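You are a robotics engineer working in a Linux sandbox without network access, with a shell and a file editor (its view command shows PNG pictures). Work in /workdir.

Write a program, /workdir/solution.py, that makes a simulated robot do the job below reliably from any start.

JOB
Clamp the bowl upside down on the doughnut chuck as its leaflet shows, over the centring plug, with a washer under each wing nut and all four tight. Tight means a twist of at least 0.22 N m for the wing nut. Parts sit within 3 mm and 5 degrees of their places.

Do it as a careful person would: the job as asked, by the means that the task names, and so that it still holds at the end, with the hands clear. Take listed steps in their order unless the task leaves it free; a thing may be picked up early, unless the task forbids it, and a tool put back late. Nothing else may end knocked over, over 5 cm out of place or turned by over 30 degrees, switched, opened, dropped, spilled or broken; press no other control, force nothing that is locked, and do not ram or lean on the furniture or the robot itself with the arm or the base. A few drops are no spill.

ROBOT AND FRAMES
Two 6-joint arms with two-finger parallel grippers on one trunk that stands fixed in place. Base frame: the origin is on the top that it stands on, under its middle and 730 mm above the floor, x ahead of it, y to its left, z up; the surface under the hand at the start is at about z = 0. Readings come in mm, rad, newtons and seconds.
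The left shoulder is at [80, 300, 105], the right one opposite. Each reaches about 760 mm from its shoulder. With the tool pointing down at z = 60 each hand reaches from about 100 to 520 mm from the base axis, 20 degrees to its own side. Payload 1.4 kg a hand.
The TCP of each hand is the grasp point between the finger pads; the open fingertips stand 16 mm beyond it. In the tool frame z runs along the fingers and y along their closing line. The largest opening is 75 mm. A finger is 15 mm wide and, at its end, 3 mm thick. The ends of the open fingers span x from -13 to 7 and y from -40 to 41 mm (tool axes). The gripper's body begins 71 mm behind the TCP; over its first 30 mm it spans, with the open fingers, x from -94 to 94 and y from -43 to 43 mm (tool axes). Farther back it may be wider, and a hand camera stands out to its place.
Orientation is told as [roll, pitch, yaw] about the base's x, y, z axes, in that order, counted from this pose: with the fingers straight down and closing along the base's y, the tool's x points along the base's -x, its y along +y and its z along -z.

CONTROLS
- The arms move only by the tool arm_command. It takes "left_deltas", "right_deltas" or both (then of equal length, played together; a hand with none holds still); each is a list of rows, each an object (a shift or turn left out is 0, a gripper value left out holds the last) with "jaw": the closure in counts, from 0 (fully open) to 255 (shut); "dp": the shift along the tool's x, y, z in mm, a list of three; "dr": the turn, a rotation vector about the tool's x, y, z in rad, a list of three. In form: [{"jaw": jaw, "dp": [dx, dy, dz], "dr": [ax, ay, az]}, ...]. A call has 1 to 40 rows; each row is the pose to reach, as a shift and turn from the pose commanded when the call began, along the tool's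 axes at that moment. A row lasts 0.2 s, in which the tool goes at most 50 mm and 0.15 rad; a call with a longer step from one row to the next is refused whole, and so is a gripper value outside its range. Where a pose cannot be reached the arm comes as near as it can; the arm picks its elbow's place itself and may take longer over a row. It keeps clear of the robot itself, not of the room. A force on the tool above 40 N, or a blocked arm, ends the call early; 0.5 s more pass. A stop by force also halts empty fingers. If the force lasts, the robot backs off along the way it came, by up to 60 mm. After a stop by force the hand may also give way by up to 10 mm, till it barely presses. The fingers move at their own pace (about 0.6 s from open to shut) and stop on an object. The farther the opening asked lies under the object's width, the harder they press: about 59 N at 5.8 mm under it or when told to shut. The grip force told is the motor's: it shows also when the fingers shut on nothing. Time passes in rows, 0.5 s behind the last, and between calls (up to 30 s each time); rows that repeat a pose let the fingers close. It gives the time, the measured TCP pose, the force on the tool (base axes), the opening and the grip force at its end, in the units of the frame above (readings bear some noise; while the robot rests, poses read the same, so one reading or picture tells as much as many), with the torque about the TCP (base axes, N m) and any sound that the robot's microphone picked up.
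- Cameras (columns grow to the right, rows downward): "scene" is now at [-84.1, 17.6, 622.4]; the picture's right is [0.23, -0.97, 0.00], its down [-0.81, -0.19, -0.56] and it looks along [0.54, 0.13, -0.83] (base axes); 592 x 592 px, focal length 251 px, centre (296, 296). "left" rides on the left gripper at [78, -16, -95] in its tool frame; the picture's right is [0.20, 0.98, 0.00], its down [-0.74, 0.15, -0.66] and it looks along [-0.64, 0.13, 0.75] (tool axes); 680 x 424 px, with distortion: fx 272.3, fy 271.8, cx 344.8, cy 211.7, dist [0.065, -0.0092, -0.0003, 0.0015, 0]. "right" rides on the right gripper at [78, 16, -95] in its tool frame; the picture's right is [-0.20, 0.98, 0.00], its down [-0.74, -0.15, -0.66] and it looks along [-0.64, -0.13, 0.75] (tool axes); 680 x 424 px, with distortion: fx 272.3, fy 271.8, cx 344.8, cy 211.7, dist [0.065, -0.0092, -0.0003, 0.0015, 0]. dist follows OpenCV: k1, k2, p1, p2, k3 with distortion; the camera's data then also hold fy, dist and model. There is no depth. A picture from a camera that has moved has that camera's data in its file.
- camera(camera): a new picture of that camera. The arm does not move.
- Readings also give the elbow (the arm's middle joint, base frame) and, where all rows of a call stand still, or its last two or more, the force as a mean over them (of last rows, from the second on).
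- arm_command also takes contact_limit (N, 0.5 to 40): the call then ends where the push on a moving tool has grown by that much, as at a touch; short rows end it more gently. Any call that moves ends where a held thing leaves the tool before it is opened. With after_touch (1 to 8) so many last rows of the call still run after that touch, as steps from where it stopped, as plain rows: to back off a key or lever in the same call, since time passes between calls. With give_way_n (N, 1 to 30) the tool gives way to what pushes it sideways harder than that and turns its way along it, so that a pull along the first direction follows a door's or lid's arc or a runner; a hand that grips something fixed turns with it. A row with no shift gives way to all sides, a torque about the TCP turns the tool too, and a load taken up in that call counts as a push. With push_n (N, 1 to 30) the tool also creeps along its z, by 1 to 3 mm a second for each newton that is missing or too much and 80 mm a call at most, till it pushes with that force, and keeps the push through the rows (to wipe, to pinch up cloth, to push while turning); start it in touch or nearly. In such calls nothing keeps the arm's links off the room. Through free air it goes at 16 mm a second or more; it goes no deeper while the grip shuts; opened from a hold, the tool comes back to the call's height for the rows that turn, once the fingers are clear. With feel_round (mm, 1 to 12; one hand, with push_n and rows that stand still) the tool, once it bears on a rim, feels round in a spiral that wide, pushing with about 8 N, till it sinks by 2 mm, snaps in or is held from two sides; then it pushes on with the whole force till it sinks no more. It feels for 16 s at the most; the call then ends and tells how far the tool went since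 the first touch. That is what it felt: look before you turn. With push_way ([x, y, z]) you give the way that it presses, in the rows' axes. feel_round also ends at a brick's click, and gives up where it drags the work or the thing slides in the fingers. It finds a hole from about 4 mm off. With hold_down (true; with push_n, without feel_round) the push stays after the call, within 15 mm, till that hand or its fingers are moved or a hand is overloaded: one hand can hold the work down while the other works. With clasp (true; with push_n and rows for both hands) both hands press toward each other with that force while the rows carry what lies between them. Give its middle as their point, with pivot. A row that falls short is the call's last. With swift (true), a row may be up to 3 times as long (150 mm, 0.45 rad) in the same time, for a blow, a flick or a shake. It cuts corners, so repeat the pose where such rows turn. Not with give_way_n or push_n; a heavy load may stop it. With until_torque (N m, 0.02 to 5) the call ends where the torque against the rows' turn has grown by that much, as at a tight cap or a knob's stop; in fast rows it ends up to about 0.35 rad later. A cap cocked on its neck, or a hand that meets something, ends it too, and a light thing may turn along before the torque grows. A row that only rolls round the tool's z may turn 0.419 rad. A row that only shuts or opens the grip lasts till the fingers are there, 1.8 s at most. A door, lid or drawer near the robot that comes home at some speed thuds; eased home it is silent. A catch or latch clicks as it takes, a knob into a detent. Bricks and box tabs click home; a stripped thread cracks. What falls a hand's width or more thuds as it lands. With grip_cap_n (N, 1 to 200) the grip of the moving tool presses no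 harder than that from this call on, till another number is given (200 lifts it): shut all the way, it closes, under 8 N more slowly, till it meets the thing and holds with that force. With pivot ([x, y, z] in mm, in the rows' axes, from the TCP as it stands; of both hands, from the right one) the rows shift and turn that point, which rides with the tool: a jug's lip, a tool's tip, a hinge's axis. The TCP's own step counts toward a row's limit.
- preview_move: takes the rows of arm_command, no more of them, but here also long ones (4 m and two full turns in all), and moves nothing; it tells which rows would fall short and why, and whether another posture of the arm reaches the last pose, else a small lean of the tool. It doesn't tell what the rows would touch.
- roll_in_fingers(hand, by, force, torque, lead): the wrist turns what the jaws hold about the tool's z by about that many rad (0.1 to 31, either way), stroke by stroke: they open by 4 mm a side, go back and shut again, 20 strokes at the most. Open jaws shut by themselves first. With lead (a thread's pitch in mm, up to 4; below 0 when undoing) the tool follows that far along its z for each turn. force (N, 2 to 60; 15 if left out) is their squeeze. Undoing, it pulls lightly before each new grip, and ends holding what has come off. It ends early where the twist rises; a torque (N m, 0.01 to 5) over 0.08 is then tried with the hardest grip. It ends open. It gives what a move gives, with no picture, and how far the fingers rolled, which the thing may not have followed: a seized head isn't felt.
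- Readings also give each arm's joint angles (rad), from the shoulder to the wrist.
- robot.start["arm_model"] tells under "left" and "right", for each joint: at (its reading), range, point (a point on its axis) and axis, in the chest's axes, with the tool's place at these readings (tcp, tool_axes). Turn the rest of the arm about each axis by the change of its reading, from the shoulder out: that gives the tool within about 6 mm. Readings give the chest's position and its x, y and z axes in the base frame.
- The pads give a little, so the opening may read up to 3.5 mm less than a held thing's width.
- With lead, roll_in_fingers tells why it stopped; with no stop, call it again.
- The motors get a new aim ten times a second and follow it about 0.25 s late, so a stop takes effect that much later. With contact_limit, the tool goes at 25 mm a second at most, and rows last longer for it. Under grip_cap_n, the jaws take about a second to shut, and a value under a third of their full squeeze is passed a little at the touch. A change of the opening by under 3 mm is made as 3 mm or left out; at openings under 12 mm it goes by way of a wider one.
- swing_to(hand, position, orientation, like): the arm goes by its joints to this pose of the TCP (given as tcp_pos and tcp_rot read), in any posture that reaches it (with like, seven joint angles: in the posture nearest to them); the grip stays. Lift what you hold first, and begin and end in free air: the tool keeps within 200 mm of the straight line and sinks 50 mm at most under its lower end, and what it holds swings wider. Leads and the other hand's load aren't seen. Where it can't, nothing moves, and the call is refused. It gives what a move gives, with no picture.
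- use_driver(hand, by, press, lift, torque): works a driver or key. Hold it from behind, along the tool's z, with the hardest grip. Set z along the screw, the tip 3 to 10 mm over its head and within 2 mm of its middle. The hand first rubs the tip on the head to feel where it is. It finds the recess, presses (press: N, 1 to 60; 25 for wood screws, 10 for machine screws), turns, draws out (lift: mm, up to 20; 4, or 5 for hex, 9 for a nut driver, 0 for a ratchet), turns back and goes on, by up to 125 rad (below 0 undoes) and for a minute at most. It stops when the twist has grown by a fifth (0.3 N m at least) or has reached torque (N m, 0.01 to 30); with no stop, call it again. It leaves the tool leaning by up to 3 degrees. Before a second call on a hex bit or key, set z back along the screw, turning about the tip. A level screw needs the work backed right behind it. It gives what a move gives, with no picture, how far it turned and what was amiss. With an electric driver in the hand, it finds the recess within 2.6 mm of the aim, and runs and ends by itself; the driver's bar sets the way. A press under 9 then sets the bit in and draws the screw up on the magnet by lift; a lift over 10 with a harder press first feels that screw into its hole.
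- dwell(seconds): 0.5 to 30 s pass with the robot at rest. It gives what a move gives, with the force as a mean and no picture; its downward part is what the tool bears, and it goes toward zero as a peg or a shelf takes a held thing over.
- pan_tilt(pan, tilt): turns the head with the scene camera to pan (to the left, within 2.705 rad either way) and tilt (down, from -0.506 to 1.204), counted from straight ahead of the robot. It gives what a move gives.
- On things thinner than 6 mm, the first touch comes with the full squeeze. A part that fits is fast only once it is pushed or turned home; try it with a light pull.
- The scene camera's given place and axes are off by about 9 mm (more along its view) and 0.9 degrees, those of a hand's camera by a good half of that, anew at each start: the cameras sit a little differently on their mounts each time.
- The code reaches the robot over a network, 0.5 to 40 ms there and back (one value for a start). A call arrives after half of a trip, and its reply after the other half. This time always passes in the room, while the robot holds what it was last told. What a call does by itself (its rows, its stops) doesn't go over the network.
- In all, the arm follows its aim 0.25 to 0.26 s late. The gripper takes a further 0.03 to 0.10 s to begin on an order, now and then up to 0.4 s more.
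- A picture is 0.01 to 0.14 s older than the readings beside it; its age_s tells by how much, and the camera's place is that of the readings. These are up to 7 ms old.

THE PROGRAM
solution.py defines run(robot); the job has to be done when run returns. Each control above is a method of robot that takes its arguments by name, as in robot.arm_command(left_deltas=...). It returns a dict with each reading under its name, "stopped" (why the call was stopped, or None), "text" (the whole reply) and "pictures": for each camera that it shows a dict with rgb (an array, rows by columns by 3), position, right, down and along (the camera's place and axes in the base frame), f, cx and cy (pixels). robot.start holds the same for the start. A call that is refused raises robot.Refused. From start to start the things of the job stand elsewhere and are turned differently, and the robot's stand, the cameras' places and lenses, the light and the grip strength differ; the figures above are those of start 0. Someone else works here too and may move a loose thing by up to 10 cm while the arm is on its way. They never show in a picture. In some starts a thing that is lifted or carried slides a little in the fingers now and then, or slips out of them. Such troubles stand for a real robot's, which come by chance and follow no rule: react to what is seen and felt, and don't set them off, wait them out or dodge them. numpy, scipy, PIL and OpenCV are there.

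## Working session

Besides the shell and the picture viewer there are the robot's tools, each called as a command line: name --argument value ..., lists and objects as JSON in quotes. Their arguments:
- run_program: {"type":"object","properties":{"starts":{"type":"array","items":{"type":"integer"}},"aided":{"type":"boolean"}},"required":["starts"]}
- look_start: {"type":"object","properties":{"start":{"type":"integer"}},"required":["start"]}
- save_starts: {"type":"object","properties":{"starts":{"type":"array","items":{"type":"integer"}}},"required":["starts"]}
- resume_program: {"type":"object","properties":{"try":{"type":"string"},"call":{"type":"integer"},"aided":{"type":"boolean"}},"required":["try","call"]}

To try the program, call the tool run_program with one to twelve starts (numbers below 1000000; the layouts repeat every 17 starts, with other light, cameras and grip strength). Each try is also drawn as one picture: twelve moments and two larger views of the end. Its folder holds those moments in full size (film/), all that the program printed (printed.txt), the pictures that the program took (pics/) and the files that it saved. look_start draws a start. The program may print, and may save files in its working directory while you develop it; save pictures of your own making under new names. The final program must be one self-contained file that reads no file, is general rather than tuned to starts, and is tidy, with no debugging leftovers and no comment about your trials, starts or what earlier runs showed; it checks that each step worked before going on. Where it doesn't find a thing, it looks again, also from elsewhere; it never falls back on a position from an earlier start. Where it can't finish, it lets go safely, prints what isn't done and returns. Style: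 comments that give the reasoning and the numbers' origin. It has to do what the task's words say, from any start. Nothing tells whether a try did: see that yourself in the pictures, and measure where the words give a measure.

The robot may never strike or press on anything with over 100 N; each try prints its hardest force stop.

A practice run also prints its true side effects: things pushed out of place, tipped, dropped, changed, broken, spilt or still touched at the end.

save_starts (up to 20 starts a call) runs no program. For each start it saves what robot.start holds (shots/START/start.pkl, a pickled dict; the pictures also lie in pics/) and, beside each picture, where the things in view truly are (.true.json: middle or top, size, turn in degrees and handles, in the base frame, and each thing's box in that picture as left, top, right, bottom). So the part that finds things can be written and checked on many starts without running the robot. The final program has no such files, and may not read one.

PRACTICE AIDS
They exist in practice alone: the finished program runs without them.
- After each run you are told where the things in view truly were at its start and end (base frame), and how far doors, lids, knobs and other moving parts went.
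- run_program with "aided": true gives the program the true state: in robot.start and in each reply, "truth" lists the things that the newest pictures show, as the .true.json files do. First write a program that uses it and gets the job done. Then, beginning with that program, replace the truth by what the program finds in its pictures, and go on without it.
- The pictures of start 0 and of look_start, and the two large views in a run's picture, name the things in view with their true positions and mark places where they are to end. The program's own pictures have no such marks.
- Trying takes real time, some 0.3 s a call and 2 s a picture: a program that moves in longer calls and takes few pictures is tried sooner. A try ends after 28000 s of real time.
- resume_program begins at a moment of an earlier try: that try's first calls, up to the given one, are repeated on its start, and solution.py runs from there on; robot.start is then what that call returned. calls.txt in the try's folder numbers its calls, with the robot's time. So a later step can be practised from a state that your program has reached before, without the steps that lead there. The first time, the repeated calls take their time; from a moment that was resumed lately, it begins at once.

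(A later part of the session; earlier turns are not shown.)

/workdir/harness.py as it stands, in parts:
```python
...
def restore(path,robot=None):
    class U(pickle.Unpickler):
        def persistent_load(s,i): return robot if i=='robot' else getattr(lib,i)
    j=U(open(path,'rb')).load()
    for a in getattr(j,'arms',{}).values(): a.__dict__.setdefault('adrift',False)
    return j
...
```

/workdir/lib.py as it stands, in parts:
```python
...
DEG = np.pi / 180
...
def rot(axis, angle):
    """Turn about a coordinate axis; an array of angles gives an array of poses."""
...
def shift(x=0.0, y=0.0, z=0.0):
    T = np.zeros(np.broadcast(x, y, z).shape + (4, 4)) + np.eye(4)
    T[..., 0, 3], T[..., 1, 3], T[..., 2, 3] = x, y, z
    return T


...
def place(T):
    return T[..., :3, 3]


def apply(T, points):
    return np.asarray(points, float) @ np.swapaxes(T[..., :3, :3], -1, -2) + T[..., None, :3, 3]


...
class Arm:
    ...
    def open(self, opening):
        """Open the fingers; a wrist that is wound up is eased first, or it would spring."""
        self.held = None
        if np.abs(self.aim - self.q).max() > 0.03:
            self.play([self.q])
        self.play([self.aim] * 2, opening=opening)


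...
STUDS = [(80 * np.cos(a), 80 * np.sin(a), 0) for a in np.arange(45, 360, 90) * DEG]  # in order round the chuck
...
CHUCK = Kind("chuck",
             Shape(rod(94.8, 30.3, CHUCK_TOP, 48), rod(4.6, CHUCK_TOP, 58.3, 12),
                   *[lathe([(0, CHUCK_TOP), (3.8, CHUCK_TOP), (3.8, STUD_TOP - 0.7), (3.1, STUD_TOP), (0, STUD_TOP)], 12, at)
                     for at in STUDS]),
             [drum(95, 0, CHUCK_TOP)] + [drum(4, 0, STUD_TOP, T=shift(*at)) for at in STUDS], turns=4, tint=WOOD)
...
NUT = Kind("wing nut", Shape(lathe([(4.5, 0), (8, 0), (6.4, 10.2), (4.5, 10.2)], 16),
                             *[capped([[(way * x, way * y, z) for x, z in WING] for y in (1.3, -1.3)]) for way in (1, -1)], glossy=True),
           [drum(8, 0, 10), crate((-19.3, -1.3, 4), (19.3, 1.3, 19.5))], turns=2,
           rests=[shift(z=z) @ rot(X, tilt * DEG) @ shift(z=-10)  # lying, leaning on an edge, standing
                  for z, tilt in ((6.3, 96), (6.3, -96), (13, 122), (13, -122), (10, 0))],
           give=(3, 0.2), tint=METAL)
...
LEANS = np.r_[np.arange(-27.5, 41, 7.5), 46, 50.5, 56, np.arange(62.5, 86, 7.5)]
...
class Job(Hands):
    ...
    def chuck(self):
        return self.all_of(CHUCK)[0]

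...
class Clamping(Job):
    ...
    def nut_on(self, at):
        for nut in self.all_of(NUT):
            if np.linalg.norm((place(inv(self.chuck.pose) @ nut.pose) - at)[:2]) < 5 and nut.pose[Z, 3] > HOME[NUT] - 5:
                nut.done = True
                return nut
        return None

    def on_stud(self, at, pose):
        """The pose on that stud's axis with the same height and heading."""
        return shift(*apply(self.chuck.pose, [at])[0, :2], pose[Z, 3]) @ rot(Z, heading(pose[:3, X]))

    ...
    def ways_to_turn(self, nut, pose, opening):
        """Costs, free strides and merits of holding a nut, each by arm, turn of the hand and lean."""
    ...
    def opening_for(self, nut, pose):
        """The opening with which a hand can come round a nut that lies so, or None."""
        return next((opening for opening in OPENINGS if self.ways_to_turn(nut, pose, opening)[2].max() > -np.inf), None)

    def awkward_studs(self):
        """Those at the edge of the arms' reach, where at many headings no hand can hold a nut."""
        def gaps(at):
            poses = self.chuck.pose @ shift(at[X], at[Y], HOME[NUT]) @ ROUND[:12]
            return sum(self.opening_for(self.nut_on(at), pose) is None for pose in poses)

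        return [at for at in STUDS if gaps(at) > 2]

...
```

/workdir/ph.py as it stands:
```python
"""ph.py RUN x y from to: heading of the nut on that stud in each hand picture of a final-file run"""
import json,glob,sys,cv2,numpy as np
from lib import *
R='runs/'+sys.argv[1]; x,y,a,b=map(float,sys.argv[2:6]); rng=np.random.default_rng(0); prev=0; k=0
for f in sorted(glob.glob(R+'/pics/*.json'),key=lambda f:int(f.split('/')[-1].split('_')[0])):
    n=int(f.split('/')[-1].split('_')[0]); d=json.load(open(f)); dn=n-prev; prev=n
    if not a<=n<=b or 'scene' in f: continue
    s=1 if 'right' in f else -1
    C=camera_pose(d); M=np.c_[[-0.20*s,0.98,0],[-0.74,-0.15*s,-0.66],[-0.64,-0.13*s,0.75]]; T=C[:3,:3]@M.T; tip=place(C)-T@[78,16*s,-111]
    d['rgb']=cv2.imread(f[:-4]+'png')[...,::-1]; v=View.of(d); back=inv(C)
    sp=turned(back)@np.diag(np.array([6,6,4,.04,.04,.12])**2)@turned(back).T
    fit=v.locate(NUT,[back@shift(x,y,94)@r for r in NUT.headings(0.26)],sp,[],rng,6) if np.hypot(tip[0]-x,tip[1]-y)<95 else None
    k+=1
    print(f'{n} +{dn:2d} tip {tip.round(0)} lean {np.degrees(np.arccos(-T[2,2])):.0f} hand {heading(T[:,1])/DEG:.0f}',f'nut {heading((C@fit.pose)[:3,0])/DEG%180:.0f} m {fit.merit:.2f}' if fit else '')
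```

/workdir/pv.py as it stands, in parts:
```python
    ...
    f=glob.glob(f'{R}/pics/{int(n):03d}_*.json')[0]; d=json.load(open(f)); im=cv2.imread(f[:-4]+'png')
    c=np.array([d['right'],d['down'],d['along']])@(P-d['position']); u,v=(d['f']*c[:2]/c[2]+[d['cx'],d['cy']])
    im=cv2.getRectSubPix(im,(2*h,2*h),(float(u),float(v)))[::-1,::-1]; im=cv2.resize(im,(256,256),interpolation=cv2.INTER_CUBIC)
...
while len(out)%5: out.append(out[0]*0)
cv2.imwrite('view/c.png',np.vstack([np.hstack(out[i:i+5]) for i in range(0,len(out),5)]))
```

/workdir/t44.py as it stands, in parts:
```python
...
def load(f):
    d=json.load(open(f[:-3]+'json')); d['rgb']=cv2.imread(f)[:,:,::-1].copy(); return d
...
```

```bash
cd /workdir; for r in 070_start46 075_start68 074_start90; do echo == $r; grep -n -B22 "slipped off" runs/$r/log.txt | grep -v "look\|settle" | cut -c1-120 | cut -d- -f2- | head -64; done
```

```text
== 070_start46
787 shut 13.7 52.4 [298.95 -77.78 112.13] lean 3
788   turn 4 twist 0.28 0.26 z 91.7 [299.03 -78.03 112.23] lean 2
789   turn 8 twist 1.15 1.01 z 91.7 [299.56 -78.17 112.15] lean 2
789 stroke right 180 -> 12 z 92.5 twist 1.15 1.01 w 14.4
793 drive 0 7 True z 93.4 yaw -44 seen 1 None
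799 reach right turn 7 lean 17.5
800 shut 13.7 52.9 [ 409.66 -190.61  113.28] lean 17
801   turn 4 twist 0.24 0.28 z 92.2 [ 409.74 -190.64  113.23] lean 18
802   turn 4 twist 0.22 0.32 z 92.1 [ 409.75 -190.34  113.18] lean 17
803   turn 4 twist 0.30 0.35 z 92.2 [ 409.83 -190.05  113.22] lean 17
804   turn 3 twist 0.23 0.44 z 92.2 [ 410.12 -190.54  113.23] lean 17
804 stroke right 15 -> 15 z 93.7 twist 0.23 0.44 w 13.7
807   turn -105 twist -0.05 -0.05 z 92.1 [ 409.26 -194.15  113.2 ] lean 17
808 shut 37.0 53.7 [ 409.63 -194.17  113.17] lean 17
809   turn 4 twist 0.24 0.31 z 92.5 [ 409.85 -193.89  113.5 ] lean 18
810   turn 4 twist 0.15 0.22 z 92.2 [ 410.81 -193.02  113.22] lean 18
811   > ['stopped in row 2 (right hand): the held thing left the tool; the commanded pose is now the measured one'] 
811   turn 8 twist -0.16 -0.00 z 92.6 [ 416.75 -192.62  113.57] lean 19
812   turn 16 twist -0.05 0.08 z 94.2 [ 421.02 -188.25  115.14] lean 20
500:812 SETBACK the fingers have slipped off the wing nut
== 075_start68
1014   turn 4 twist 0.28 0.43 z 93.5 [570.82 121.28 109.57] lean 62
1015   turn 4 twist 0.26 0.49 z 93.6 [571.23 121.82 109.67] lean 62
1016   turn 4 twist 0.29 0.52 z 93.6 [571.68 122.81 109.63] lean 62
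1017   turn 4 twist 0.31 0.51 z 93.8 [572.36 123.55 109.83] lean 62
1018   turn 4 twist 0.31 0.65 z 93.8 [572.74 123.95 109.88] lean 62
1019   turn 4 twist 0.43 0.48 z 93.7 [573.27 124.62 109.81] lean 62
1020   turn 4 twist 0.35 0.52 z 93.9 [573.77 124.98 109.98] lean 62
1021   turn 4 twist 0.35 0.57 z 94.0 [574.7  125.77 110.08] lean 62
1022   turn 4 twist 0.40 0.46 z 94.1 [575.44 126.34 110.21] lean 61
1023   turn 4 twist 0.42 0.52 z 93.8 [576.05 126.86 109.9 ] lean 61
1024   turn 4 twist 0.36 0.56 z 93.9 [576.66 127.02 109.99] lean 61
1025   turn 4 twist 0.35 0.42 z 93.9 [577.38 126.73 110.07] lean 61
1026   turn 1 twist 0.39 0.47 z 94.4 [577.68 127.3  110.55] lean 61
1026 stroke left 105 -> 105 z 95.9 twist 0.39 0.47 w 13.9
1028   turn -105 twist -0.09 -0.31 z 96.1 [569.41 110.8  112.  ] lean 63
1029 shut 37.3 58.4 [570.16 109.04 111.63] lean 63
1030   turn 4 twist 0.31 0.56 z 96.0 [570.51 111.01 111.8 ] lean 63
1031   turn 4 twist 0.31 0.64 z 96.0 [569.97 110.98 111.76] lean 63
1032   turn 4 twist 0.30 0.70 z 96.1 [569.16 111.67 111.94] lean 63
1033   turn 4 twist 0.36 0.67 z 96.4 [568.51 112.42 112.18] lean 63
1034   turn 4 twist -0.32 0.17 z 96.1 [561.2  118.41 112.23] lean 62
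1035   turn 8 twist -0.32 -0.04 z 96.1 [556.29 124.04 112.47] lean 60
593:1035 SETBACK the fingers have slipped off the wing nut
-
1050   turn 4 twist 0.31 0.49 z 94.9 [573.12 123.88 112.28] lean 55
1051   turn 4 twist 0.28 0.44 z 95.0 [573.95 124.8  112.38] lean 55
1052   turn 4 twist 0.38 0.41 z 94.9 [574.63 125.18 112.35] lean 55
1053   turn 4 twist 0.28 0.43 z 95.2 [574.92 124.91 112.69] lean 55
1054   turn 4 twist 0.30 0.46 z 95.0 [575.73 125.4  112.43] lean 55
1055   turn 4 twist 0.41 0.71 z 95.1 [576.5  126.4  112.49] lean 55
1056   turn 1 twist 0.37 0.48 z 95.1 [576.51 125.49 112.6 ] lean 55
1056 stroke left 45 -> 45 z 96.2 twist 0.37 0.48 w 13.2
1059   turn -105 twist -0.12 -0.21 z 95.0 [569.19 110.64 112.32] lean 56
1060 shut 37.3 59.2 [570.6  108.88 112.88] lean 56
1061   turn 4 twist 0.29 0.48 z 95.9 [570.59 110.52 113.06] lean 57
1062   turn 4 twist 0.35 0.60 z 96.1 [570.29 110.94 113.24] lean 57
1063   turn 4 twist 0.36 0.63 z 95.8 [570.03 111.75 113.01] lean 56
1064   turn 4 twist 0.34 0.61 z 95.6 [569.84 112.38 112.83] lean 56
1065   turn 4 twist 0.42 0.62 z 96.0 [569.13 112.97 113.25] lean 56
1066   turn 4 twist 0.32 0.64 z 95.9 [568.67 113.16 113.14] lean 56
1067   turn 4 twist 0.35 0.53 z 96.1 [568.67 114.27 113.36] lean 56
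1068   turn 4 twist 0.24 0.34 z 96.5 [569.84 115.15 113.66] lean 57
1069   turn 4 twist -0.03 0.12 z 96.5 [570.87 115.97 113.73] lean 56
1070   > ['stopped in row 2 (left hand): the held thing left the tool; the commanded pose is now the measured one'] 
1070   turn 8 twist -0.22 -0.00 z 94.3 [566.05 120.56 111.74] lean 55
1071   turn 16 twist 0.31 0.30 z 95.0 [561.06 124.05 112.57] lean 54
627:1071 SETBACK the fingers have slipped off the wing nut
-
1163 shut 13.5 59.4 [575.05 123.56 112.25] lean 62
1164   turn 4 twist 0.12 0.28 z 96.2 [576.18 124.62 112.27] lean 62
1165   turn 8 twist 0.13 0.40 z 96.0 [577.29 124.72 112.03] lean 62
1166   turn 3 twist 0.20 0.27 z 96.1 [578.34 125.73 112.11] lean 62
1166 stroke left 15 -> 15 z 95.6 twist 0.20 0.27 w 13.5
1168   turn -105 twist -0.04 -0.25 z 95.6 [569.44 109.87 111.53] lean 62
1169 shut 37.6 58.4 [570.74 109.72 111.47] lean 63
1170   turn 4 twist 0.16 0.24 z 96.1 [570.79 110.75 111.96] lean 63
1171   turn 8 twist 0.18 0.25 z 95.8 [570.56 112.4  111.65] lean 63
1172   turn 16 twist 0.22 0.31 z 95.9 [570.32 114.69 111.73] lean 63
1173   turn 4 twist 0.27 0.45 z 96.0 [570.39 115.67 111.87] lean 63
1174   turn 4 twist 0.30 0.55 z 95.9 [570.5  116.18 111.76] lean 63
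1175   turn 4 twist 0.46 0.57 z 95.6 [570.72 116.95 111.51] lean 63
1176   turn 4 twist 0.42 0.62 z 95.6 [570.79 117.71 111.48] lean 63
1177   turn 4 twist 0.51 0.57 z 96.0 [571.01 118.61 111.9 ] lean 63
1178   turn 4 twist 0.41 0.67 z 95.8 [570.88 119.38 111.71] lean 63
== 074_start90
1442   turn 4 twist 0.41 0.50 z 93.3 [ 258.56 -444.47  113.79] lean 2
1443   turn 4 twist 0.55 0.64 z 93.3 [ 258.46 -444.58  113.83] lean 2
1443 stroke right 150 -> 8 z 94.5 twist 0.55 0.64 w 14.1
1447 drive 2 3 True z 95.0 yaw 9 seen 1 None
1453 reach right turn 19 lean 10.0
1454 shut 13.2 53.5 [ 146.21 -443.53  114.09] lean 10
1455   turn 4 twist 0.24 0.35 z 93.2 [ 146.13 -443.39  114.1 ] lean 10
1456   turn 4 twist 0.25 0.41 z 93.4 [ 146.36 -443.39  114.34] lean 10
1457   turn 4 twist 0.35 0.53 z 93.5 [ 146.55 -443.23  114.41] lean 10
1458   turn 3 twist 0.39 0.59 z 93.4 [ 146.58 -443.23  114.35] lean 10
1458 stroke right 15 -> 15 z 93.5 twist 0.39 0.59 w 13.5
1461   turn -105 twist -0.02 -0.06 z 93.3 [ 144.83 -445.32  114.17] lean 10
1462 shut 37.2 53.8 [ 144.73 -443.33  113.95] lean 10
1463   turn 4 twist 0.29 0.40 z 93.1 [ 144.54 -443.65  114.02] lean 10
1464   turn 4 twist 0.28 0.48 z 93.1 [ 145.33 -443.88  113.98] lean 10
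1465   > ['stopped in row 1 (right hand): the held thing left the tool; the commanded pose is now the measured one']
1465   turn 4 twist -0.29 -0.00 z 93.0 [ 148.09 -450.5   113.85] lean 11
1466   turn 8 twist -0.10 -0.20 z 93.6 [ 157.47 -453.22  114.39] lean 14
974:1466 SETBACK the fingers have slipped off the wing nut
-
1929   turn 4 twist 0.41 0.54 z 94.2 [ 259.75 -443.88  114.7 ] lean 2
1930   turn 4 twist 0.49 0.64 z 94.2 [ 259.65 -443.75  114.67] lean 2
1931   turn 4 twist 0.54 0.65 z 94.2 [ 259.65 -443.68  114.66] lean 2
1931 stroke right 150 -> 16 z 94.2 twist 0.54 0.65 w 13.8
1935 drive 2 11 True z 95.0 yaw -177 seen 1 None
1941 reach right turn 7 lean 10.0
1942 shut 13.2 53.7 [ 147.66 -442.05  114.18] lean 10
1943   turn 4 twist 0.30 0.30 z 93.2 [ 147.6  -441.94  114.16] lean 10
1944   turn 4 twist 0.24 0.39 z 93.4 [ 147.62 -441.87  114.34] lean 10
1945   turn 4 twist 0.41 0.50 z 93.3 [ 147.83 -441.88  114.17] lean 10
1946   turn 3 twist 0.47 0.61 z 93.4 [ 147.96 -441.89  114.27] lean 10
1946 stroke right 15 -> 15 z 93.0 twist 0.47 0.61 w 13.5
1949   turn -105 twist -0.04 -0.10 z 93.7 [ 146.87 -442.62  114.63] lean 10
1950 shut 36.9 53.8 [ 146.54 -443.01  114.46] lean 10
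1951   turn 4 twist 0.32 0.33 z 93.5 [ 146.24 -443.58  114.39] lean 10
1952   > ['stopped in row 1 (right hand): the held thing left the tool; the commanded pose is now the measured one'
1952   turn 4 twist -0.34 -0.00 z 93.8 [ 148.83 -449.88  114.72] lean 11
1953   turn 8 twist -0.34 -0.25 z 94.3 [ 151.55 -457.28  115.16] lean 13
1366:1953 SETBACK the fingers have slipped off the wing nut
```

```bash
cd /workdir; cat > t80.py <<'EOF'
from harness import *
j=restore('runs/042_start30/st/mark698.pkl'); j.__class__=Worker
l,r=j.arms.values(); l.other,r.other=r,l
for a in (l,r): a.__dict__.setdefault('unlucky',[])
print([ (t.kind.name,place(t.pose).round()) for t in j.things if t.kind in (NUT,CHUCK)])
print(j.awkward_studs())
at=max(STUDS,key=lambda at:apply(j.chuck.pose,[at])[0,0]); nut=j.nut_on(at)
for h in range(0,180,8):
    pose=j.on_stud(at,shift(z=94)@rot(Z,h*DEG)); op=j.opening_for(nut,pose)
    if op is None: print(h,None); continue
    c,s,m=j.ways_to_turn(nut,pose,op); o=[]
    for t in (0,5,6,7,8,9):
        mm=np.maximum(m[:,t],m[:,t+12]); a,le=np.unravel_index(mm.argmax(),mm.shape)
        if np.isfinite(mm.max()): o.append(f'{t}:{"lr"[a]} lean {LEANS[le]:.0f} st {max(s[a,t,le],s[a,t+12,le])} m {mm.max():.1f}')
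    print(h,op,' | '.join(o))
EOF
python3 t80.py; sed -n '/def costs/,/def /p' src/k_plan.py; grep -n "STRIDE =\|ROUND =\|FINGER_EDGE\b.*=\|^TIP" src/*.py
```

```text
[('chuck', array([ 488., -270.,   -0.])), ('wing nut', array([ 489., -190.,   95.])), ('wing nut', array([ 408., -270.,   96.])), ('wing nut', array([ 488., -350.,   95.])), ('wing nut', array([ 568., -270.,   95.]))]
[]
0 52.8 5:r lean 40 st 4 m -4.5 | 6:r lean 40 st 3 m -3.3 | 7:r lean 40 st 2 m 0.9 | 8:r lean 40 st 1 m -8.2
8 52.8 5:r lean 32 st 4 m -3.8 | 6:r lean 32 st 3 m -2.8 | 7:r lean 40 st 3 m 1.9 | 8:r lean 40 st 2 m -7.1 | 9:r lean 40 st 1 m -10.5
16 52.8 5:r lean 40 st 5 m -3.1 | 6:r lean 40 st 4 m -2.4 | 7:r lean 40 st 3 m 1.6 | 8:r lean 40 st 2 m -7.1 | 9:r lean 40 st 1 m -10.1
24 52.8 5:r lean 32 st 5 m -2.8 | 6:r lean 32 st 4 m -1.8 | 7:r lean 32 st 3 m 2.2 | 8:r lean 40 st 3 m -6.1 | 9:r lean 40 st 2 m -9.1
32 52.8 5:r lean 40 st 6 m -2.2 | 6:r lean 40 st 5 m -1.1 | 7:r lean 40 st 4 m 2.7 | 8:r lean 40 st 3 m -6.6 | 9:r lean 40 st 2 m -9.1
40 52.8 6:r lean 32 st 5 m -0.8 | 7:r lean 32 st 4 m 3.2 | 8:r lean 32 st 3 m -5.8 | 9:r lean 40 st 3 m -8.1
48 52.8 6:r lean 32 st 6 m -0.1 | 7:r lean 32 st 5 m 4.2 | 8:r lean 32 st 4 m -4.8 | 9:r lean 32 st 3 m -7.8
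56 52.8 0:r lean 40 st 1 m -14.3 | 6:r lean 40 st 7 m 0.5 | 7:r lean 40 st 6 m 4.8 | 8:r lean 40 st 5 m -4.1 | 9:r lean 32 st 3 m -7.8
64 52.8 0:r lean 32 st 1 m -13.8 | 7:r lean 40 st 6 m 4.7 | 8:r lean 32 st 5 m -3.8 | 9:r lean 32 st 4 m -6.8
72 52.8 0:r lean 40 st 2 m -13.1 | 7:r lean 40 st 7 m 5.5 | 8:r lean 40 st 6 m -3.2 | 9:r lean 40 st 5 m -6.1
80 52.8 0:r lean 32 st 2 m -12.8 | 8:r lean 40 st 6 m -3.3 | 9:r lean 32 st 5 m -5.8
88 52.8 0:r lean 40 st 3 m -12.2 | 8:r lean 40 st 7 m -2.6 | 9:r lean 40 st 6 m -5.2
96 52.8 0:r lean 32 st 3 m -11.8 | 9:r lean 40 st 2 m -9.3
104 52.8 0:r lean 40 st 4 m -11.6 | 9:r lean 40 st 7 m -4.7
112 52.8 0:r lean 32 st 4 m -10.8
120 52.8 0:r lean 40 st 5 m -10.1
128 52.8 0:r lean 32 st 5 m -9.8
136 52.8 0:r lean 40 st 6 m -9.2
144 52.8 0:r lean 40 st 2 m -13.4
152 None
160 52.8 5:r lean 40 st 3 m -5.1 | 6:r lean 40 st 2 m -4.1 | 7:r lean 40 st 1 m -0.3
168 52.8 5:r lean 32 st 3 m -4.8 | 6:r lean 32 st 2 m -3.8 | 7:r lean 32 st 1 m 0.2
176 52.8 5:r lean 32 st 3 m -4.8 | 6:r lean 40 st 3 m -3.2 | 7:r lean 40 st 2 m 0.9 | 8:r lean 40 st 1 m -8.3
    def costs(self, arm, tools, rise, opening, but=None):
        """The cost of coming straight down to each tool pose; infinite where it cannot be done."""
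        cost = np.full(tools.shape[:-2], np.inf)
        lean = np.pi - tilt_of(tools)
        near = (lean < np.where(tools[..., Z, 3] > 150, 120, 88) * DEG) & (np.linalg.norm(place(tools) - place(SHOULDER[arm.side]), axis=-1) < 790)
        q = arm.posture(np.stack([tools[near], shift(z=rise) @ tools[near]]))
        room = room_left(q).min(axis=0)
        # A thing never lies in the fingers quite as planned, so there is some leeway once it is held.
        leeway = arm.held is not None
        near[near] = fine = room > 0.04 - 0.025 * leeway
        if fine.any():
            q, opening = q[0, fine], np.broadcast_to(opening, near.shape)[near]
            centres, radii = arm_balls(arm.side, arm.links(q), opening)
            # The fingertips may touch what they stand over; the bulkier a part, the farther it has to stay off.
            clear = distance_to(self.obstacles(arm, but), centres + 3.5 * UP) - 1.35 * radii
            bulk = clear[:, radii > 4].min(axis=1)
            own = own_clearance(arm.side, q, opening)
            # What went wrong in one posture is tried again in another, if there is one.
            unlucky = sum(3 * np.exp(-np.sum((q - past) ** 2, axis=1) / 0.4 ** 2) for past in arm.unlucky)
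            cost[near] = np.where((clear.min(axis=1) > -3 * leeway) & (own > -3), 0.03 / room[fine] + 3 / (np.abs(bulk) + 2) + unlucky
                                  + 0.5 * np.maximum(10 - own, 0) + 0.5 * (lean[near] / 0.52) ** 2, np.inf)
        return cost

    def table(self, kind, stop, grasps=None, but=None):
src/c_space.py:41:TIP = 16.3
src/c_space.py:42:FINGER_EDGE = 5.0
src/k_plan.py:11:STRIDE = 15 * DEG
src/k_plan.py:12:ROUND = rot(Z, -STRIDE * np.arange(24))  # clockwise from above, as a nut goes on
src/k_plan.py:13:FINELY_ROUND = rot(Z, -STRIDE / 3 * np.arange(72))
```

run_program --starts '[204,209,205,206,207,208]'

```text
start 204: the program ran to its end; ended at 2938 s after 1489 calls; force stops 3, the hardest at 40 N; side effects: none; picture: runs/077_start204/film.png
truly, at the start (base frame, mm): centring plug middle [771.0, -101.0, 13.0], turned 104.0 degrees; turned bowl middle [768.0, 138.0, 28.0], turned 145.0 degrees; plywood clamp ring middle [302.0, 237.0, 19.0], turned -9.0 degrees; steel washer middle [117.0, -44.0, 19.0], turned 7.0 degrees; steel washer middle [172.0, -37.0, 19.0], turned 7.0 degrees; steel washer middle [228.0, -31.0, 19.0], turned 7.0 degrees; steel washer middle [284.0, -24.0, 19.0], turned 7.0 degrees; wing nut middle [380.0, -68.0, 6.0], turned -85.0 degrees; wing nut middle [450.0, 123.0, 6.0], turned -149.0 degrees; wing nut middle [329.0, -46.0, 6.0], turned 115.0 degrees; wing nut middle [161.0, -109.0, 6.0], turned -162.0 degrees; ring rest middle [222.0, 262.0, 8.0], turned -8.0 degrees; long peg board middle [197.0, -10.0, 11.0], turned 7.0 degrees; chuck leaflet middle [760.0, 334.0, 133.0], turned 0.0 degrees
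truly, at the end (base frame, mm): turned bowl middle [634.0, 55.0, 76.0], turned 131.0 degrees; plywood clamp ring middle [635.0, 55.0, 86.0], turned 90.0 degrees; steel washer middle [692.0, 111.0, 91.0], turned 89.0 degrees; steel washer middle [578.0, -1.0, 94.0], turned -142.0 degrees; steel washer middle [578.0, 111.0, 94.0], turned 30.0 degrees; steel washer middle [692.0, -1.0, 92.0], turned -64.0 degrees; wing nut middle [578.0, 112.0, 105.0], turned -27.0 degrees; wing nut middle [579.0, -2.0, 106.0], turned 164.0 degrees; wing nut middle [692.0, 112.0, 103.0], turned -96.0 degrees; wing nut middle [692.0, -2.0, 103.0], turned -127.0 degrees; ring rest middle [217.0, 263.0, 8.0], turned -7.0 degrees
Done: finding the chuck.
Done: calibrating the left arm.
Done: calibrating the right arm.
Done: fitting the plug.
Done: fitting the bowl.
Done: fitting the ring.
Done: fitting washer 1.
Done: fitting washer 2.
Done: fitting washer 3.
Done: fitting washer 4.
Setback: the wing nut is not where it was.
Done: fitting the wing nuts.
Setback: the fingers closed to 0 mm on the wing nut.
Done: tightening the wing nuts.
Done: taking the hands away.
The bowl is clamped and all four wing nuts are tight.

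start 209: the program ran to its end; ended at 1815 s after 951 calls; force stops 0; side effects: none; picture: runs/077_start209/film.png
truly, at the start (base frame, mm): centring plug middle [0.0, -549.0, 13.0], turned 157.0 degrees; turned bowl middle [241.0, -631.0, 28.0], turned -84.0 degrees; plywood clamp ring middle [374.0, -143.0, 6.0], turned 162.0 degrees; steel washer middle [91.0, 154.0, 19.0], turned -90.0 degrees; steel washer middle [91.0, 98.0, 19.0], turned -90.0 degrees; steel washer middle [91.0, 42.0, 19.0], turned -90.0 degrees; steel washer middle [91.0, -14.0, 19.0], turned -90.0 degrees; wing nut middle [122.0, 220.0, 6.0], turned 45.0 degrees; wing nut middle [70.0, -81.0, 6.0], turned -41.0 degrees; wing nut middle [160.0, -87.0, 6.0], turned 170.0 degrees; wing nut middle [148.0, -214.0, 6.0], turned -180.0 degrees; ring rest middle [305.0, 100.0, 8.0], turned -90.0 degrees; chuck leaflet middle [470.0, -564.0, 133.0], turned -92.0 degrees; long peg board middle [115.0, 70.0, 11.0], turned -90.0 degrees
truly, at the end (base frame, mm): turned bowl middle [205.0, -386.0, 76.0], turned -98.0 degrees; plywood clamp ring middle [204.0, -386.0, 86.0], turned 0.0 degrees; steel washer middle [262.0, -442.0, 94.0], turned 150.0 degrees; steel washer middle [148.0, -442.0, 93.0], turned -135.0 degrees; steel washer middle [149.0, -329.0, 92.0], turned -105.0 degrees; steel washer middle [261.0, -329.0, 93.0], turned 75.0 degrees; wing nut middle [262.0, -328.0, 104.0], turned -47.0 degrees; wing nut middle [262.0, -442.0, 105.0], turned 91.0 degrees; wing nut middle [148.0, -328.0, 103.0], turned -43.0 degrees; wing nut middle [148.0, -442.0, 104.0], turned -12.0 degrees; ring rest middle [305.0, 100.0, 8.0], turned -90.0 degrees
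Done: finding the chuck.
Done: calibrating the left arm.
Done: calibrating the right arm.
Done: fitting the plug.
Setback: the right arm stopped short (stopped in row 1 (right hand): the held thing left the tool; the commanded pose is now the measured one).
Done: fitting the bowl.
Done: fitting the ring.
Done: fitting washer 1.
Done: fitting washer 2.
Done: fitting washer 3.
Done: fitting washer 4.
Done: fitting the wing nuts.
Done: tightening the wing nuts.
Done: taking the hands away.
The bowl is clamped and all four wing nuts are tight.

start 205: the program ran to its end; ended at 2128 s after 982 calls; force stops 0; side effects: none; picture: runs/077_start205/film.png
truly, at the start (base frame, mm): centring plug middle [123.0, -471.0, 13.0], turned 173.0 degrees; turned bowl middle [340.0, -511.0, 28.0], turned -156.0 degrees; plywood clamp ring middle [500.0, 144.0, 21.0], turned -91.0 degrees; steel washer middle [272.0, 286.0, 19.0], turned -115.0 degrees; steel washer middle [248.0, 236.0, 19.0], turned -115.0 degrees; steel washer middle [224.0, 185.0, 19.0], turned -115.0 degrees; steel washer middle [200.0, 134.0, 19.0], turned -115.0 degrees; wing nut middle [121.0, 121.0, 6.0], turned -104.0 degrees; wing nut middle [262.0, -11.0, 6.0], turned -82.0 degrees; wing nut middle [498.0, -33.0, 6.0], turned -71.0 degrees; wing nut middle [382.0, -132.0, 6.0], turned 132.0 degrees; ring rest middle [493.0, 198.0, 8.0], turned -96.0 degrees; long peg board middle [257.0, 200.0, 11.0], turned -115.0 degrees; chuck leaflet middle [584.0, -410.0, 133.0], turned -90.0 degrees
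truly, at the end (base frame, mm): turned bowl middle [305.0, -286.0, 76.0], turned -126.0 degrees; plywood clamp ring middle [305.0, -286.0, 86.0], turned -90.0 degrees; wing nut middle [248.0, -342.0, 104.0], turned 57.0 degrees; wing nut middle [362.0, -228.0, 104.0], turned -66.0 degrees; wing nut middle [248.0, -228.0, 104.0], turned -173.0 degrees; long peg board middle [258.0, 198.0, 11.0], turned -116.0 degrees
Done: finding the chuck.
Done: calibrating the left arm.
Done: calibrating the right arm.
Done: fitting the plug.
Done: fitting the bowl.
Done: fitting the ring.
Done: fitting washer 1.
Done: fitting washer 2.
Done: fitting washer 3.
Done: fitting washer 4.
Setback: the left arm stopped short (stopped in row 4 (left hand): the held thing left the tool; the commanded pose is now the measured one).
Setback: the fingers closed to 0 mm on the wing nut.
Done: fitting the wing nuts.
Done: tightening the wing nuts.
Done: taking the hands away.
The bowl is clamped and all four wing nuts are tight.

start 206: the program ran to its end; ended at 2156 s after 987 calls; force stops 0; side effects: none; picture: runs/077_start206/film.png
truly, at the start (base frame, mm): centring plug middle [151.0, -43.0, 13.0], turned 141.0 degrees; turned bowl middle [343.0, -409.0, 28.0], turned 27.0 degrees; plywood clamp ring middle [568.0, 269.0, 16.0], turned -116.0 degrees; steel washer middle [225.0, 296.0, 19.0], turned -68.0 degrees; steel washer middle [246.0, 244.0, 19.0], turned -68.0 degrees; steel washer middle [267.0, 192.0, 19.0], turned -68.0 degrees; steel washer middle [288.0, 141.0, 19.0], turned -68.0 degrees; wing nut middle [395.0, 128.0, 6.0], turned -89.0 degrees; wing nut middle [461.0, 80.0, 6.0], turned 45.0 degrees; wing nut middle [276.0, 406.0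, 6.0], turned -156.0 degrees; wing nut middle [142.0, 236.0, 6.0], turned -160.0 degrees; ring rest middle [472.0, 287.0, 8.0], turned -98.0 degrees; chuck leaflet middle [569.0, -319.0, 133.0], turned -91.0 degrees; long peg board middle [279.0, 227.0, 11.0], turned -68.0 degrees
truly, at the end (base frame, mm): turned bowl middle [305.0, -185.0, 76.0], turned 75.0 degrees; plywood clamp ring middle [305.0, -185.0, 86.0], turned -180.0 degrees; steel washer middle [362.0, -242.0, 93.0], turned -91.0 degrees; steel washer middle [248.0, -241.0, 93.0], turned -120.0 degrees; steel washer middle [248.0, -128.0, 93.0], turned -91.0 degrees; steel washer middle [362.0, -128.0, 93.0], turned 120.0 degrees; wing nut middle [362.0, -128.0, 104.0], turned 19.0 degrees; wing nut middle [248.0, -242.0, 105.0], turned 4.0 degrees; wing nut middle [362.0, -242.0, 104.0], turned 179.0 degrees; wing nut middle [248.0, -128.0, 104.0], turned 4.0 degrees; long peg board middle [279.0, 227.0, 11.0], turned -68.0 degrees
Done: finding the chuck.
Done: calibrating the left arm.
Done: calibrating the right arm.
Done: fitting the plug.
Done: fitting the bowl.
Done: fitting the ring.
Done: fitting washer 1.
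Done: fitting washer 2.
Done: fitting washer 3.
Done: fitting washer 4.
Setback: the left arm stopped short (stopped in row 10 (left hand): the held thing left the tool; the commanded pose is now the measured one).
Done: fitting the wing nuts.
Done: tightening the wing nuts.
Done: taking the hands away.
The bowl is clamped and all four wing nuts are tight.

start 207: the program ran to its end; ended at 2290 s after 1085 calls; force stops 0; side effects: none; picture: runs/077_start207/film.png
truly, at the start (base frame, mm): centring plug middle [198.0, -36.0, 13.0], turned -139.0 degrees; turned bowl middle [306.0, -425.0, 28.0], turned -10.0 degrees; plywood clamp ring middle [603.0, 261.0, 17.0], turned -151.0 degrees; steel washer middle [314.0, 321.0, 19.0], turned -95.0 degrees; steel washer middle [310.0, 265.0, 19.0], turned -95.0 degrees; steel washer middle [305.0, 210.0, 19.0], turned -95.0 degrees; steel washer middle [300.0, 154.0, 19.0], turned -95.0 degrees; wing nut middle [217.0, 177.0, 6.0], turned 155.0 degrees; wing nut middle [503.0, 81.0, 6.0], turned -175.0 degrees; wing nut middle [356.0, 335.0, 14.0], turned 65.0 degrees; wing nut middle [394.0, 245.0, 10.0], turned -97.0 degrees; long peg board middle [331.0, 235.0, 11.0], turned -95.0 degrees; chuck leaflet middle [608.0, -266.0, 133.0], turned -91.0 degrees; ring rest middle [584.0, 328.0, 8.0], turned -121.0 degrees; turned spindle middle [413.0, -700.0, 21.0], turned -90.0 degrees; acorn finial middle [267.0, -686.0, 13.0], turned -90.0 degrees
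truly, at the end (base frame, mm): turned bowl middle [356.0, -136.0, 76.0], turned 50.0 degrees; plywood clamp ring middle [356.0, -135.0, 86.0], turned -180.0 degrees; steel washer middle [412.0, -192.0, 94.0], turned -135.0 degrees; steel washer middle [299.0, -79.0, 92.0], turned -129.0 degrees; steel washer middle [412.0, -78.0, 93.0], turned -119.0 degrees; wing nut middle [298.0, -78.0, 104.0], turned 163.0 degrees; wing nut middle [412.0, -192.0, 105.0], turned 108.0 degrees; wing nut middle [298.0, -192.0, 104.0], turned -28.0 degrees; wing nut middle [412.0, -78.0, 104.0], turned 178.0 degrees; long peg board middle [330.0, 236.0, 11.0], turned -95.0 degrees
Done: finding the chuck.
Done: calibrating the left arm.
Done: calibrating the right arm.
Setback: the right arm stopped short (stopped in row 4 (right hand): the held thing left the tool; the commanded pose is now the measured one).
Done: fitting the plug.
Done: fitting the bowl.
Done: fitting the ring.
Done: fitting washer 1.
Done: fitting washer 2.
Done: fitting washer 3.
Done: fitting washer 4.
Setback: the left arm stopped short (stopped in row 8 (left hand): the held thing left the tool; the commanded pose is now the measured one).
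Done: fitting the wing nuts.
Done: tightening the wing nuts.
Done: taking the hands away.
The bowl is clamped and all four wing nuts are tight.

start 208: the program ran to its end; ended at 1610 s after 799 calls; force stops 0; side effects: none; picture: runs/077_start208/film.png
truly, at the start (base frame, mm): centring plug middle [139.0, -487.0, 13.0], turned -173.0 degrees; turned bowl middle [163.0, -638.0, 28.0], turned 101.0 degrees; plywood clamp ring middle [479.0, -163.0, 6.0], turned -104.0 degrees; steel washer middle [106.0, 153.0, 19.0], turned -76.0 degrees; steel washer middle [120.0, 99.0, 19.0], turned -76.0 degrees; steel washer middle [133.0, 44.0, 19.0], turned -76.0 degrees; steel washer middle [147.0, -10.0, 19.0], turned -76.0 degrees; wing nut middle [263.0, 216.0, 6.0], turned 73.0 degrees; wing nut middle [214.0, -82.0, 6.0], turned -79.0 degrees; wing nut middle [195.0, -232.0, 6.0], turned 178.0 degrees; wing nut middle [298.0, -273.0, 6.0], turned -90.0 degrees; ring rest middle [405.0, 100.0, 8.0], turned -90.0 degrees; chuck leaflet middle [495.0, -531.0, 133.0], turned -102.0 degrees; long peg board middle [150.0, 77.0, 11.0], turned -76.0 degrees
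truly, at the end (base frame, mm): turned bowl middle [305.0, -386.0, 76.0], turned 161.0 degrees; plywood clamp ring middle [305.0, -386.0, 86.0], turned 180.0 degrees; steel washer middle [362.0, -328.0, 93.0], turned -165.0 degrees; steel washer middle [362.0, -442.0, 93.0], turned 45.0 degrees; steel washer middle [249.0, -442.0, 93.0], turned -75.0 degrees; steel washer middle [248.0, -329.0, 93.0], turned -165.0 degrees; wing nut middle [248.0, -328.0, 104.0], turned -80.0 degrees; wing nut middle [362.0, -328.0, 104.0], turned 97.0 degrees; wing nut middle [362.0, -442.0, 104.0], turned -7.0 degrees; wing nut middle [248.0, -442.0, 105.0], turned 156.0 degrees
Done: finding the chuck.
Done: calibrating the left arm.
Done: calibrating the right arm.
Done: fitting the plug.
Done: fitting the bowl.
Done: fitting the ring.
Done: fitting washer 1.
Done: fitting washer 2.
Done: fitting washer 3.
Done: fitting washer 4.
Done: fitting the wing nuts.
Done: tightening the wing nuts.
Done: taking the hands away.
The bowl is clamped and all four wing nuts are tight.
```

```bash
cd /workdir; cat > pe.py <<'EOF'
"""pe.py RUN...: for each stud, a crop of the last hand picture that shows it from near"""
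import json,glob,sys,cv2,numpy as np
CH={0:(635,55),15:(635,55),1:(305,-285),2:(304,-186),4:(305,-385),11:(305,-385),14:(305,-385),16:(305,-385),5:(205,-385),13:(488,-270)}
rows=[]
for run in sys.argv[1:]:
    R='runs/'+run; L=int(run.split('start')[1])%17; c=np.array(CH.get(L,(355,-135)),float); a0=0 if L==13 else 45; out=[]
    fs=sorted([f for f in glob.glob(R+'/pics/*.json') if 'scene' not in f],key=lambda f:-int(f.split('/')[-1].split('_')[0]))
    for a in np.radians(np.arange(a0,360,90)):
        P=np.r_[c+80*np.array([np.cos(a),np.sin(a)]),100]
        for f in fs:
            d=json.load(open(f)); v=np.array([d['right'],d['down'],d['along']])@(P-d['position']); u,w=d['f']*v[:2]/v[2]+[d['cx'],d['cy']]
            if 60<v[2]<175 and 200<u<480 and 50<w<235: break
        h=int(272*34/v[2]); im=cv2.getRectSubPix(cv2.imread(f[:-4]+'png'),(2*h,2*h),(float(u),float(w)))[::-1,::-1]; im=cv2.resize(im,(230,230),interpolation=cv2.INTER_CUBIC)
        cv2.putText(im,f"{run[-3:]} {f.split('/')[-1].split('_')[0]} ({P[0]:.0f},{P[1]:.0f})",(4,16),0,0.5,(0,255,255),1); out.append(im)
    rows.append(np.hstack(out))
while len(rows)%2: rows.append(rows[0]*0)
cv2.imwrite('view/c.png',np.vstack([np.hstack(rows[i:i+2]) for i in range(0,len(rows),2)]))
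EOF
python3 pe.py $(cd runs; ls -d 076_* 077_*)
```

```text
(no output)
```

View /workdir/view/c.png

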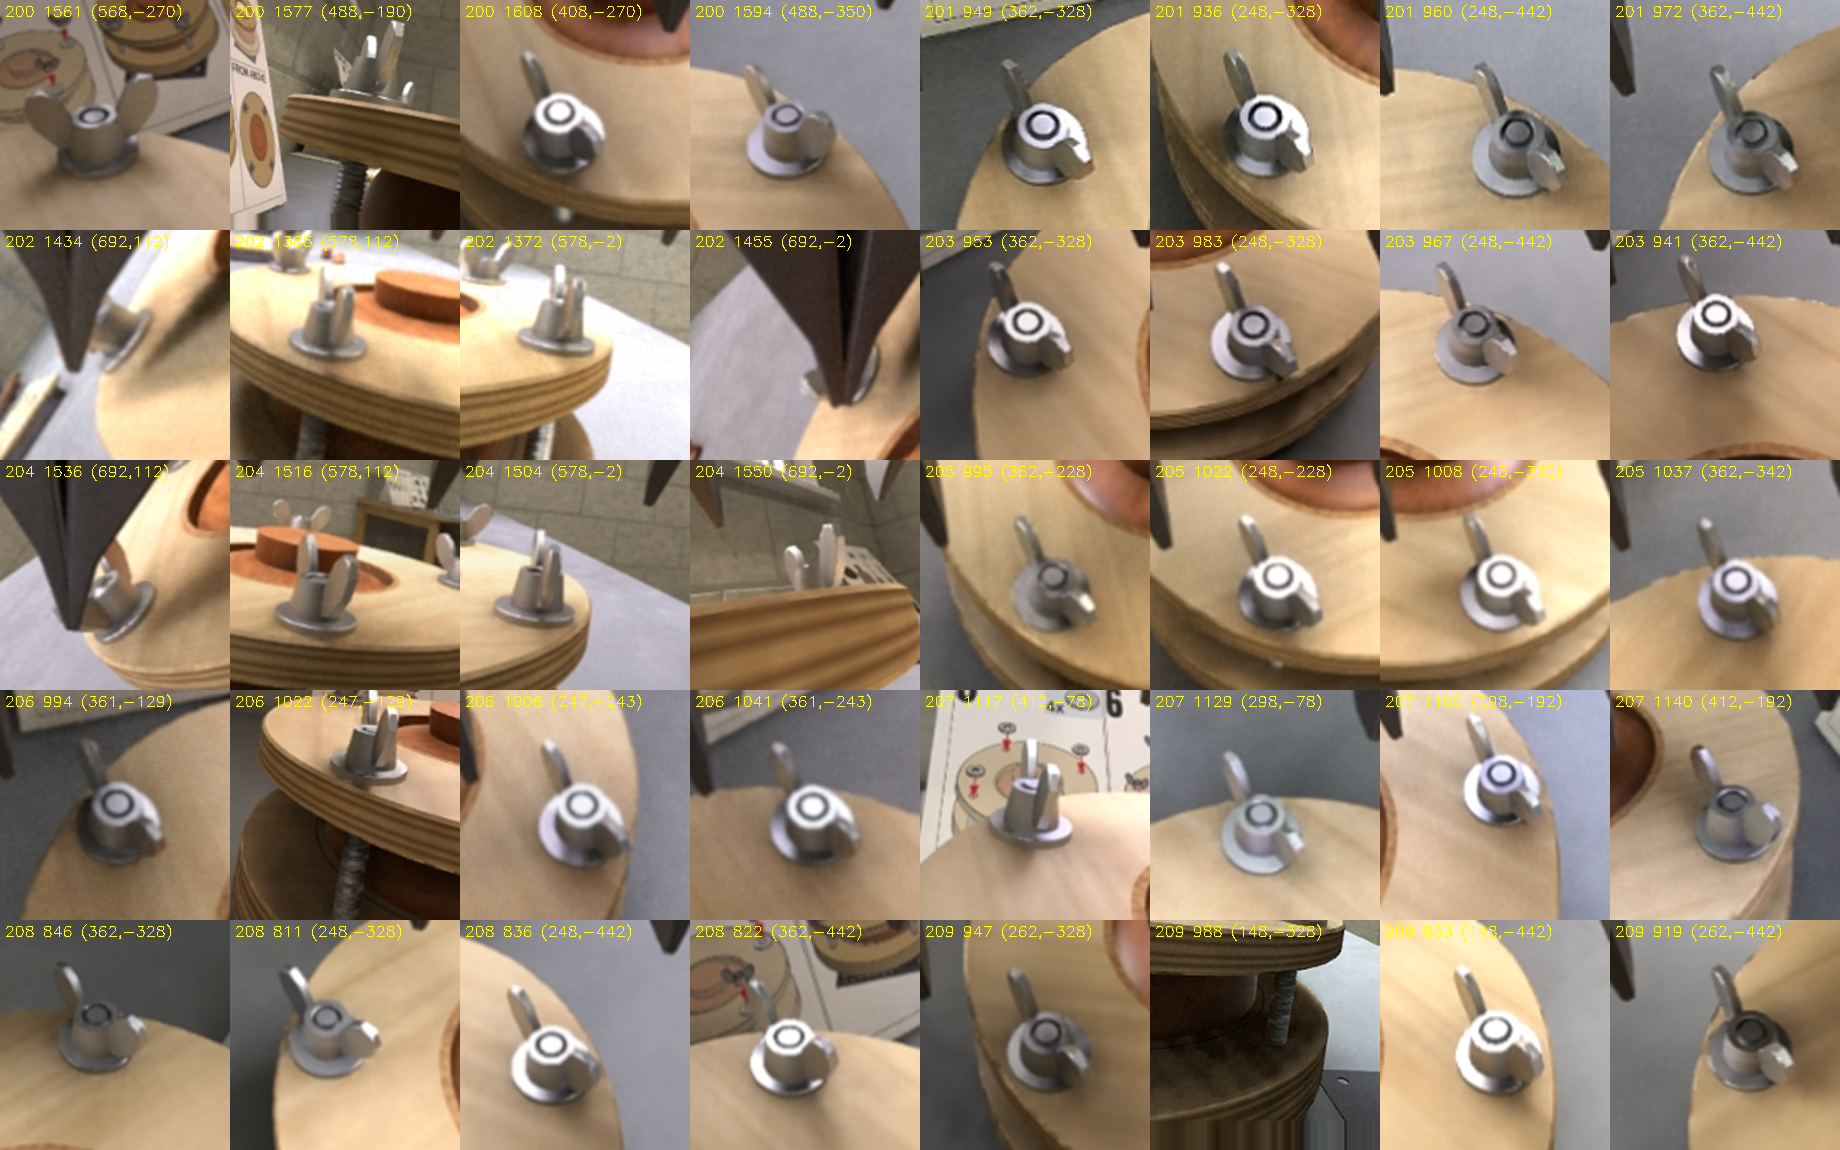

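```bash
cd /workdir; echo 202; python3 ph.py 076_start202 692 112 1385 1500; python3 ph.py 076_start202 692 -2 1434 1500; echo 204;  python3 ph.py 077_start204 692 112 1500 1540; python3 ph.py 077_start204 692 -2 1536 1600; echo 209; python3 ph.py 077_start209 148 -328 930 1100; for r in 076_start202 077_start204 077_start209; do tail -32 runs/$r/calls.txt | awk '{printf "%s:%s:%s ",$1,$2,substr($4,1,3)}'; echo; done
```

```text
202
1385 +11 tip [585. 114. 132.] lean 49 hand 68 
1387 + 2 tip [669. 123. 123.] lean 61 hand 63 nut 139 m 0.47
1404 +17 tip [673. 127. 107.] lean 60 hand 60 nut 162 m 0.29
1406 + 2 tip [701. 108. 139.] lean 77 hand 37 nut 140 m 0.42
1416 +10 tip [697. 104. 135.] lean 76 hand 23 nut 135 m 0.47
1418 + 2 tip [665. 125. 123.] lean 61 hand 41 nut 135 m 0.31
1434 +16 tip [675. 131. 108.] lean 59 hand 39 nut 156 m 0.23
1436 + 2 tip [715. 176. 185.] lean 51 hand -157 nut 136 m 0.38
1439 + 3 tip [682.  10. 118.] lean 56 hand 42 
1455 +16 tip [680.  12.  98.] lean 54 hand 41 
1434 +16 tip [675. 131. 108.] lean 59 hand 39 
1436 + 2 tip [715. 176. 185.] lean 51 hand -157 
1439 + 3 tip [682.  10. 118.] lean 56 hand 42 nut 124 m 0.28
1455 +16 tip [680.  12.  98.] lean 54 hand 41 nut 125 m 0.23
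204
1504 + 8 tip [586.   0. 128.] lean 52 hand 55 
1506 + 2 tip [585. 110. 131.] lean 53 hand 47 
1516 +10 tip [585. 107. 127.] lean 52 hand 29 
1518 + 2 tip [686. 136. 115.] lean 48 hand 6 nut 86 m 0.46
1536 +18 tip [691. 132. 103.] lean 46 hand 6 nut 86 m 0.23
1539 + 3 tip [700.  -1. 135.] lean 68 hand 129 
1536 +18 tip [691. 132. 103.] lean 46 hand 6 
1539 + 3 tip [700.  -1. 135.] lean 68 hand 129 nut 53 m 0.47
1550 +11 tip [701.   1. 123.] lean 68 hand 123 nut 53 m 0.44
209
933 +12 tip [ 145. -438.  138.] lean 9 hand 58 
935 + 2 tip [ 256. -326.  136.] lean 3 hand 46 
947 +12 tip [ 257. -325.  136.] lean 4 hand 26 
952 + 5 tip [ 149. -344.  158.] lean 63 hand -21 nut 73 m 0.29
965 +13 tip [ 146. -362.  159.] lean 63 hand -21 nut 65 m 0.32
969 + 4 tip [ 148. -343.  150.] lean 62 hand -22 nut 73 m 0.31
984 +15 tip [ 144. -366.  162.] lean 64 hand -21 nut 65 m 0.28
988 + 4 tip [ 148. -342.  152.] lean 61 hand -25 nut 65 m 0.23
1000 +12 tip [ 146. -365.  156.] lean 63 hand -25 nut 82 m 0.27
1361:2526.5:arm 1362:2527.2:arm 1363:2528.0:arm 1364:2528.7:arm 1365:2529.4:arm 1366:2530.1:arm 1367:2530.8:arm 1368:2531.7:arm 1369:2533.1:arm 1370:2533.1:cam 1371:2540.8:arm 1372:2540.8:cam 1373:2545.3:arm 1374:2549.4:arm 1375:2549.4:cam 1376:2551.5:arm 1377:2552.2:arm 1378:2553.0:arm 1379:2553.8:arm 1380:2554.6:arm 1381:2555.3:arm 1382:2556.0:arm 1383:2556.7:arm 1384:2557.4:arm 1385:2558.2:arm 1386:2558.9:arm 1387:2559.6:arm 1388:2560.3:arm 1389:2561.3:arm 1390:2562.6:arm 1391:2562.6:cam 1392:2567.3:arm 
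1458:2901.3:arm 1459:2902.1:arm 1460:2903.0:arm 1461:2903.8:arm 1462:2904.5:arm 1463:2905.2:arm 1464:2905.9:arm 1465:2906.7:arm 1466:2907.6:arm 1467:2908.3:arm 1468:2909.0:arm 1469:2909.7:arm 1470:2910.4:arm 1471:2911.2:arm 1472:2912.1:arm 1473:2913.4:arm 1474:2913.4:cam 1475:2917.8:arm 1476:2921.9:arm 1477:2921.9:cam 1478:2924.7:arm 1479:2925.4:arm 1480:2926.1:arm 1481:2926.9:arm 1482:2928.8:arm 1483:2929.5:arm 1484:2930.2:arm 1485:2931.0:arm 1486:2932.5:arm 1487:2933.8:arm 1488:2933.8:cam 1489:2938.4:arm 
920:1779.9:cam 921:1782.3:arm 922:1783.0:arm 923:1783.7:arm 924:1784.5:arm 925:1785.2:arm 926:1786.0:arm 927:1787.1:arm 928:1787.8:arm 929:1788.6:arm 930:1789.3:arm 931:1790.1:arm 932:1790.8:arm 933:1792.2:arm 934:1792.2:cam 935:1794.4:arm 936:1795.8:arm 937:1796.8:arm 938:1796.8:cam 939:1799.6:arm 940:1800.3:arm 941:1801.2:arm 942:1801.9:arm 943:1802.8:arm 944:1803.6:arm 945:1804.3:arm 946:1805.0:arm 947:1805.8:arm 948:1806.6:arm 949:1807.9:arm 950:1808.0:cam 951:1815.4:arm 
```

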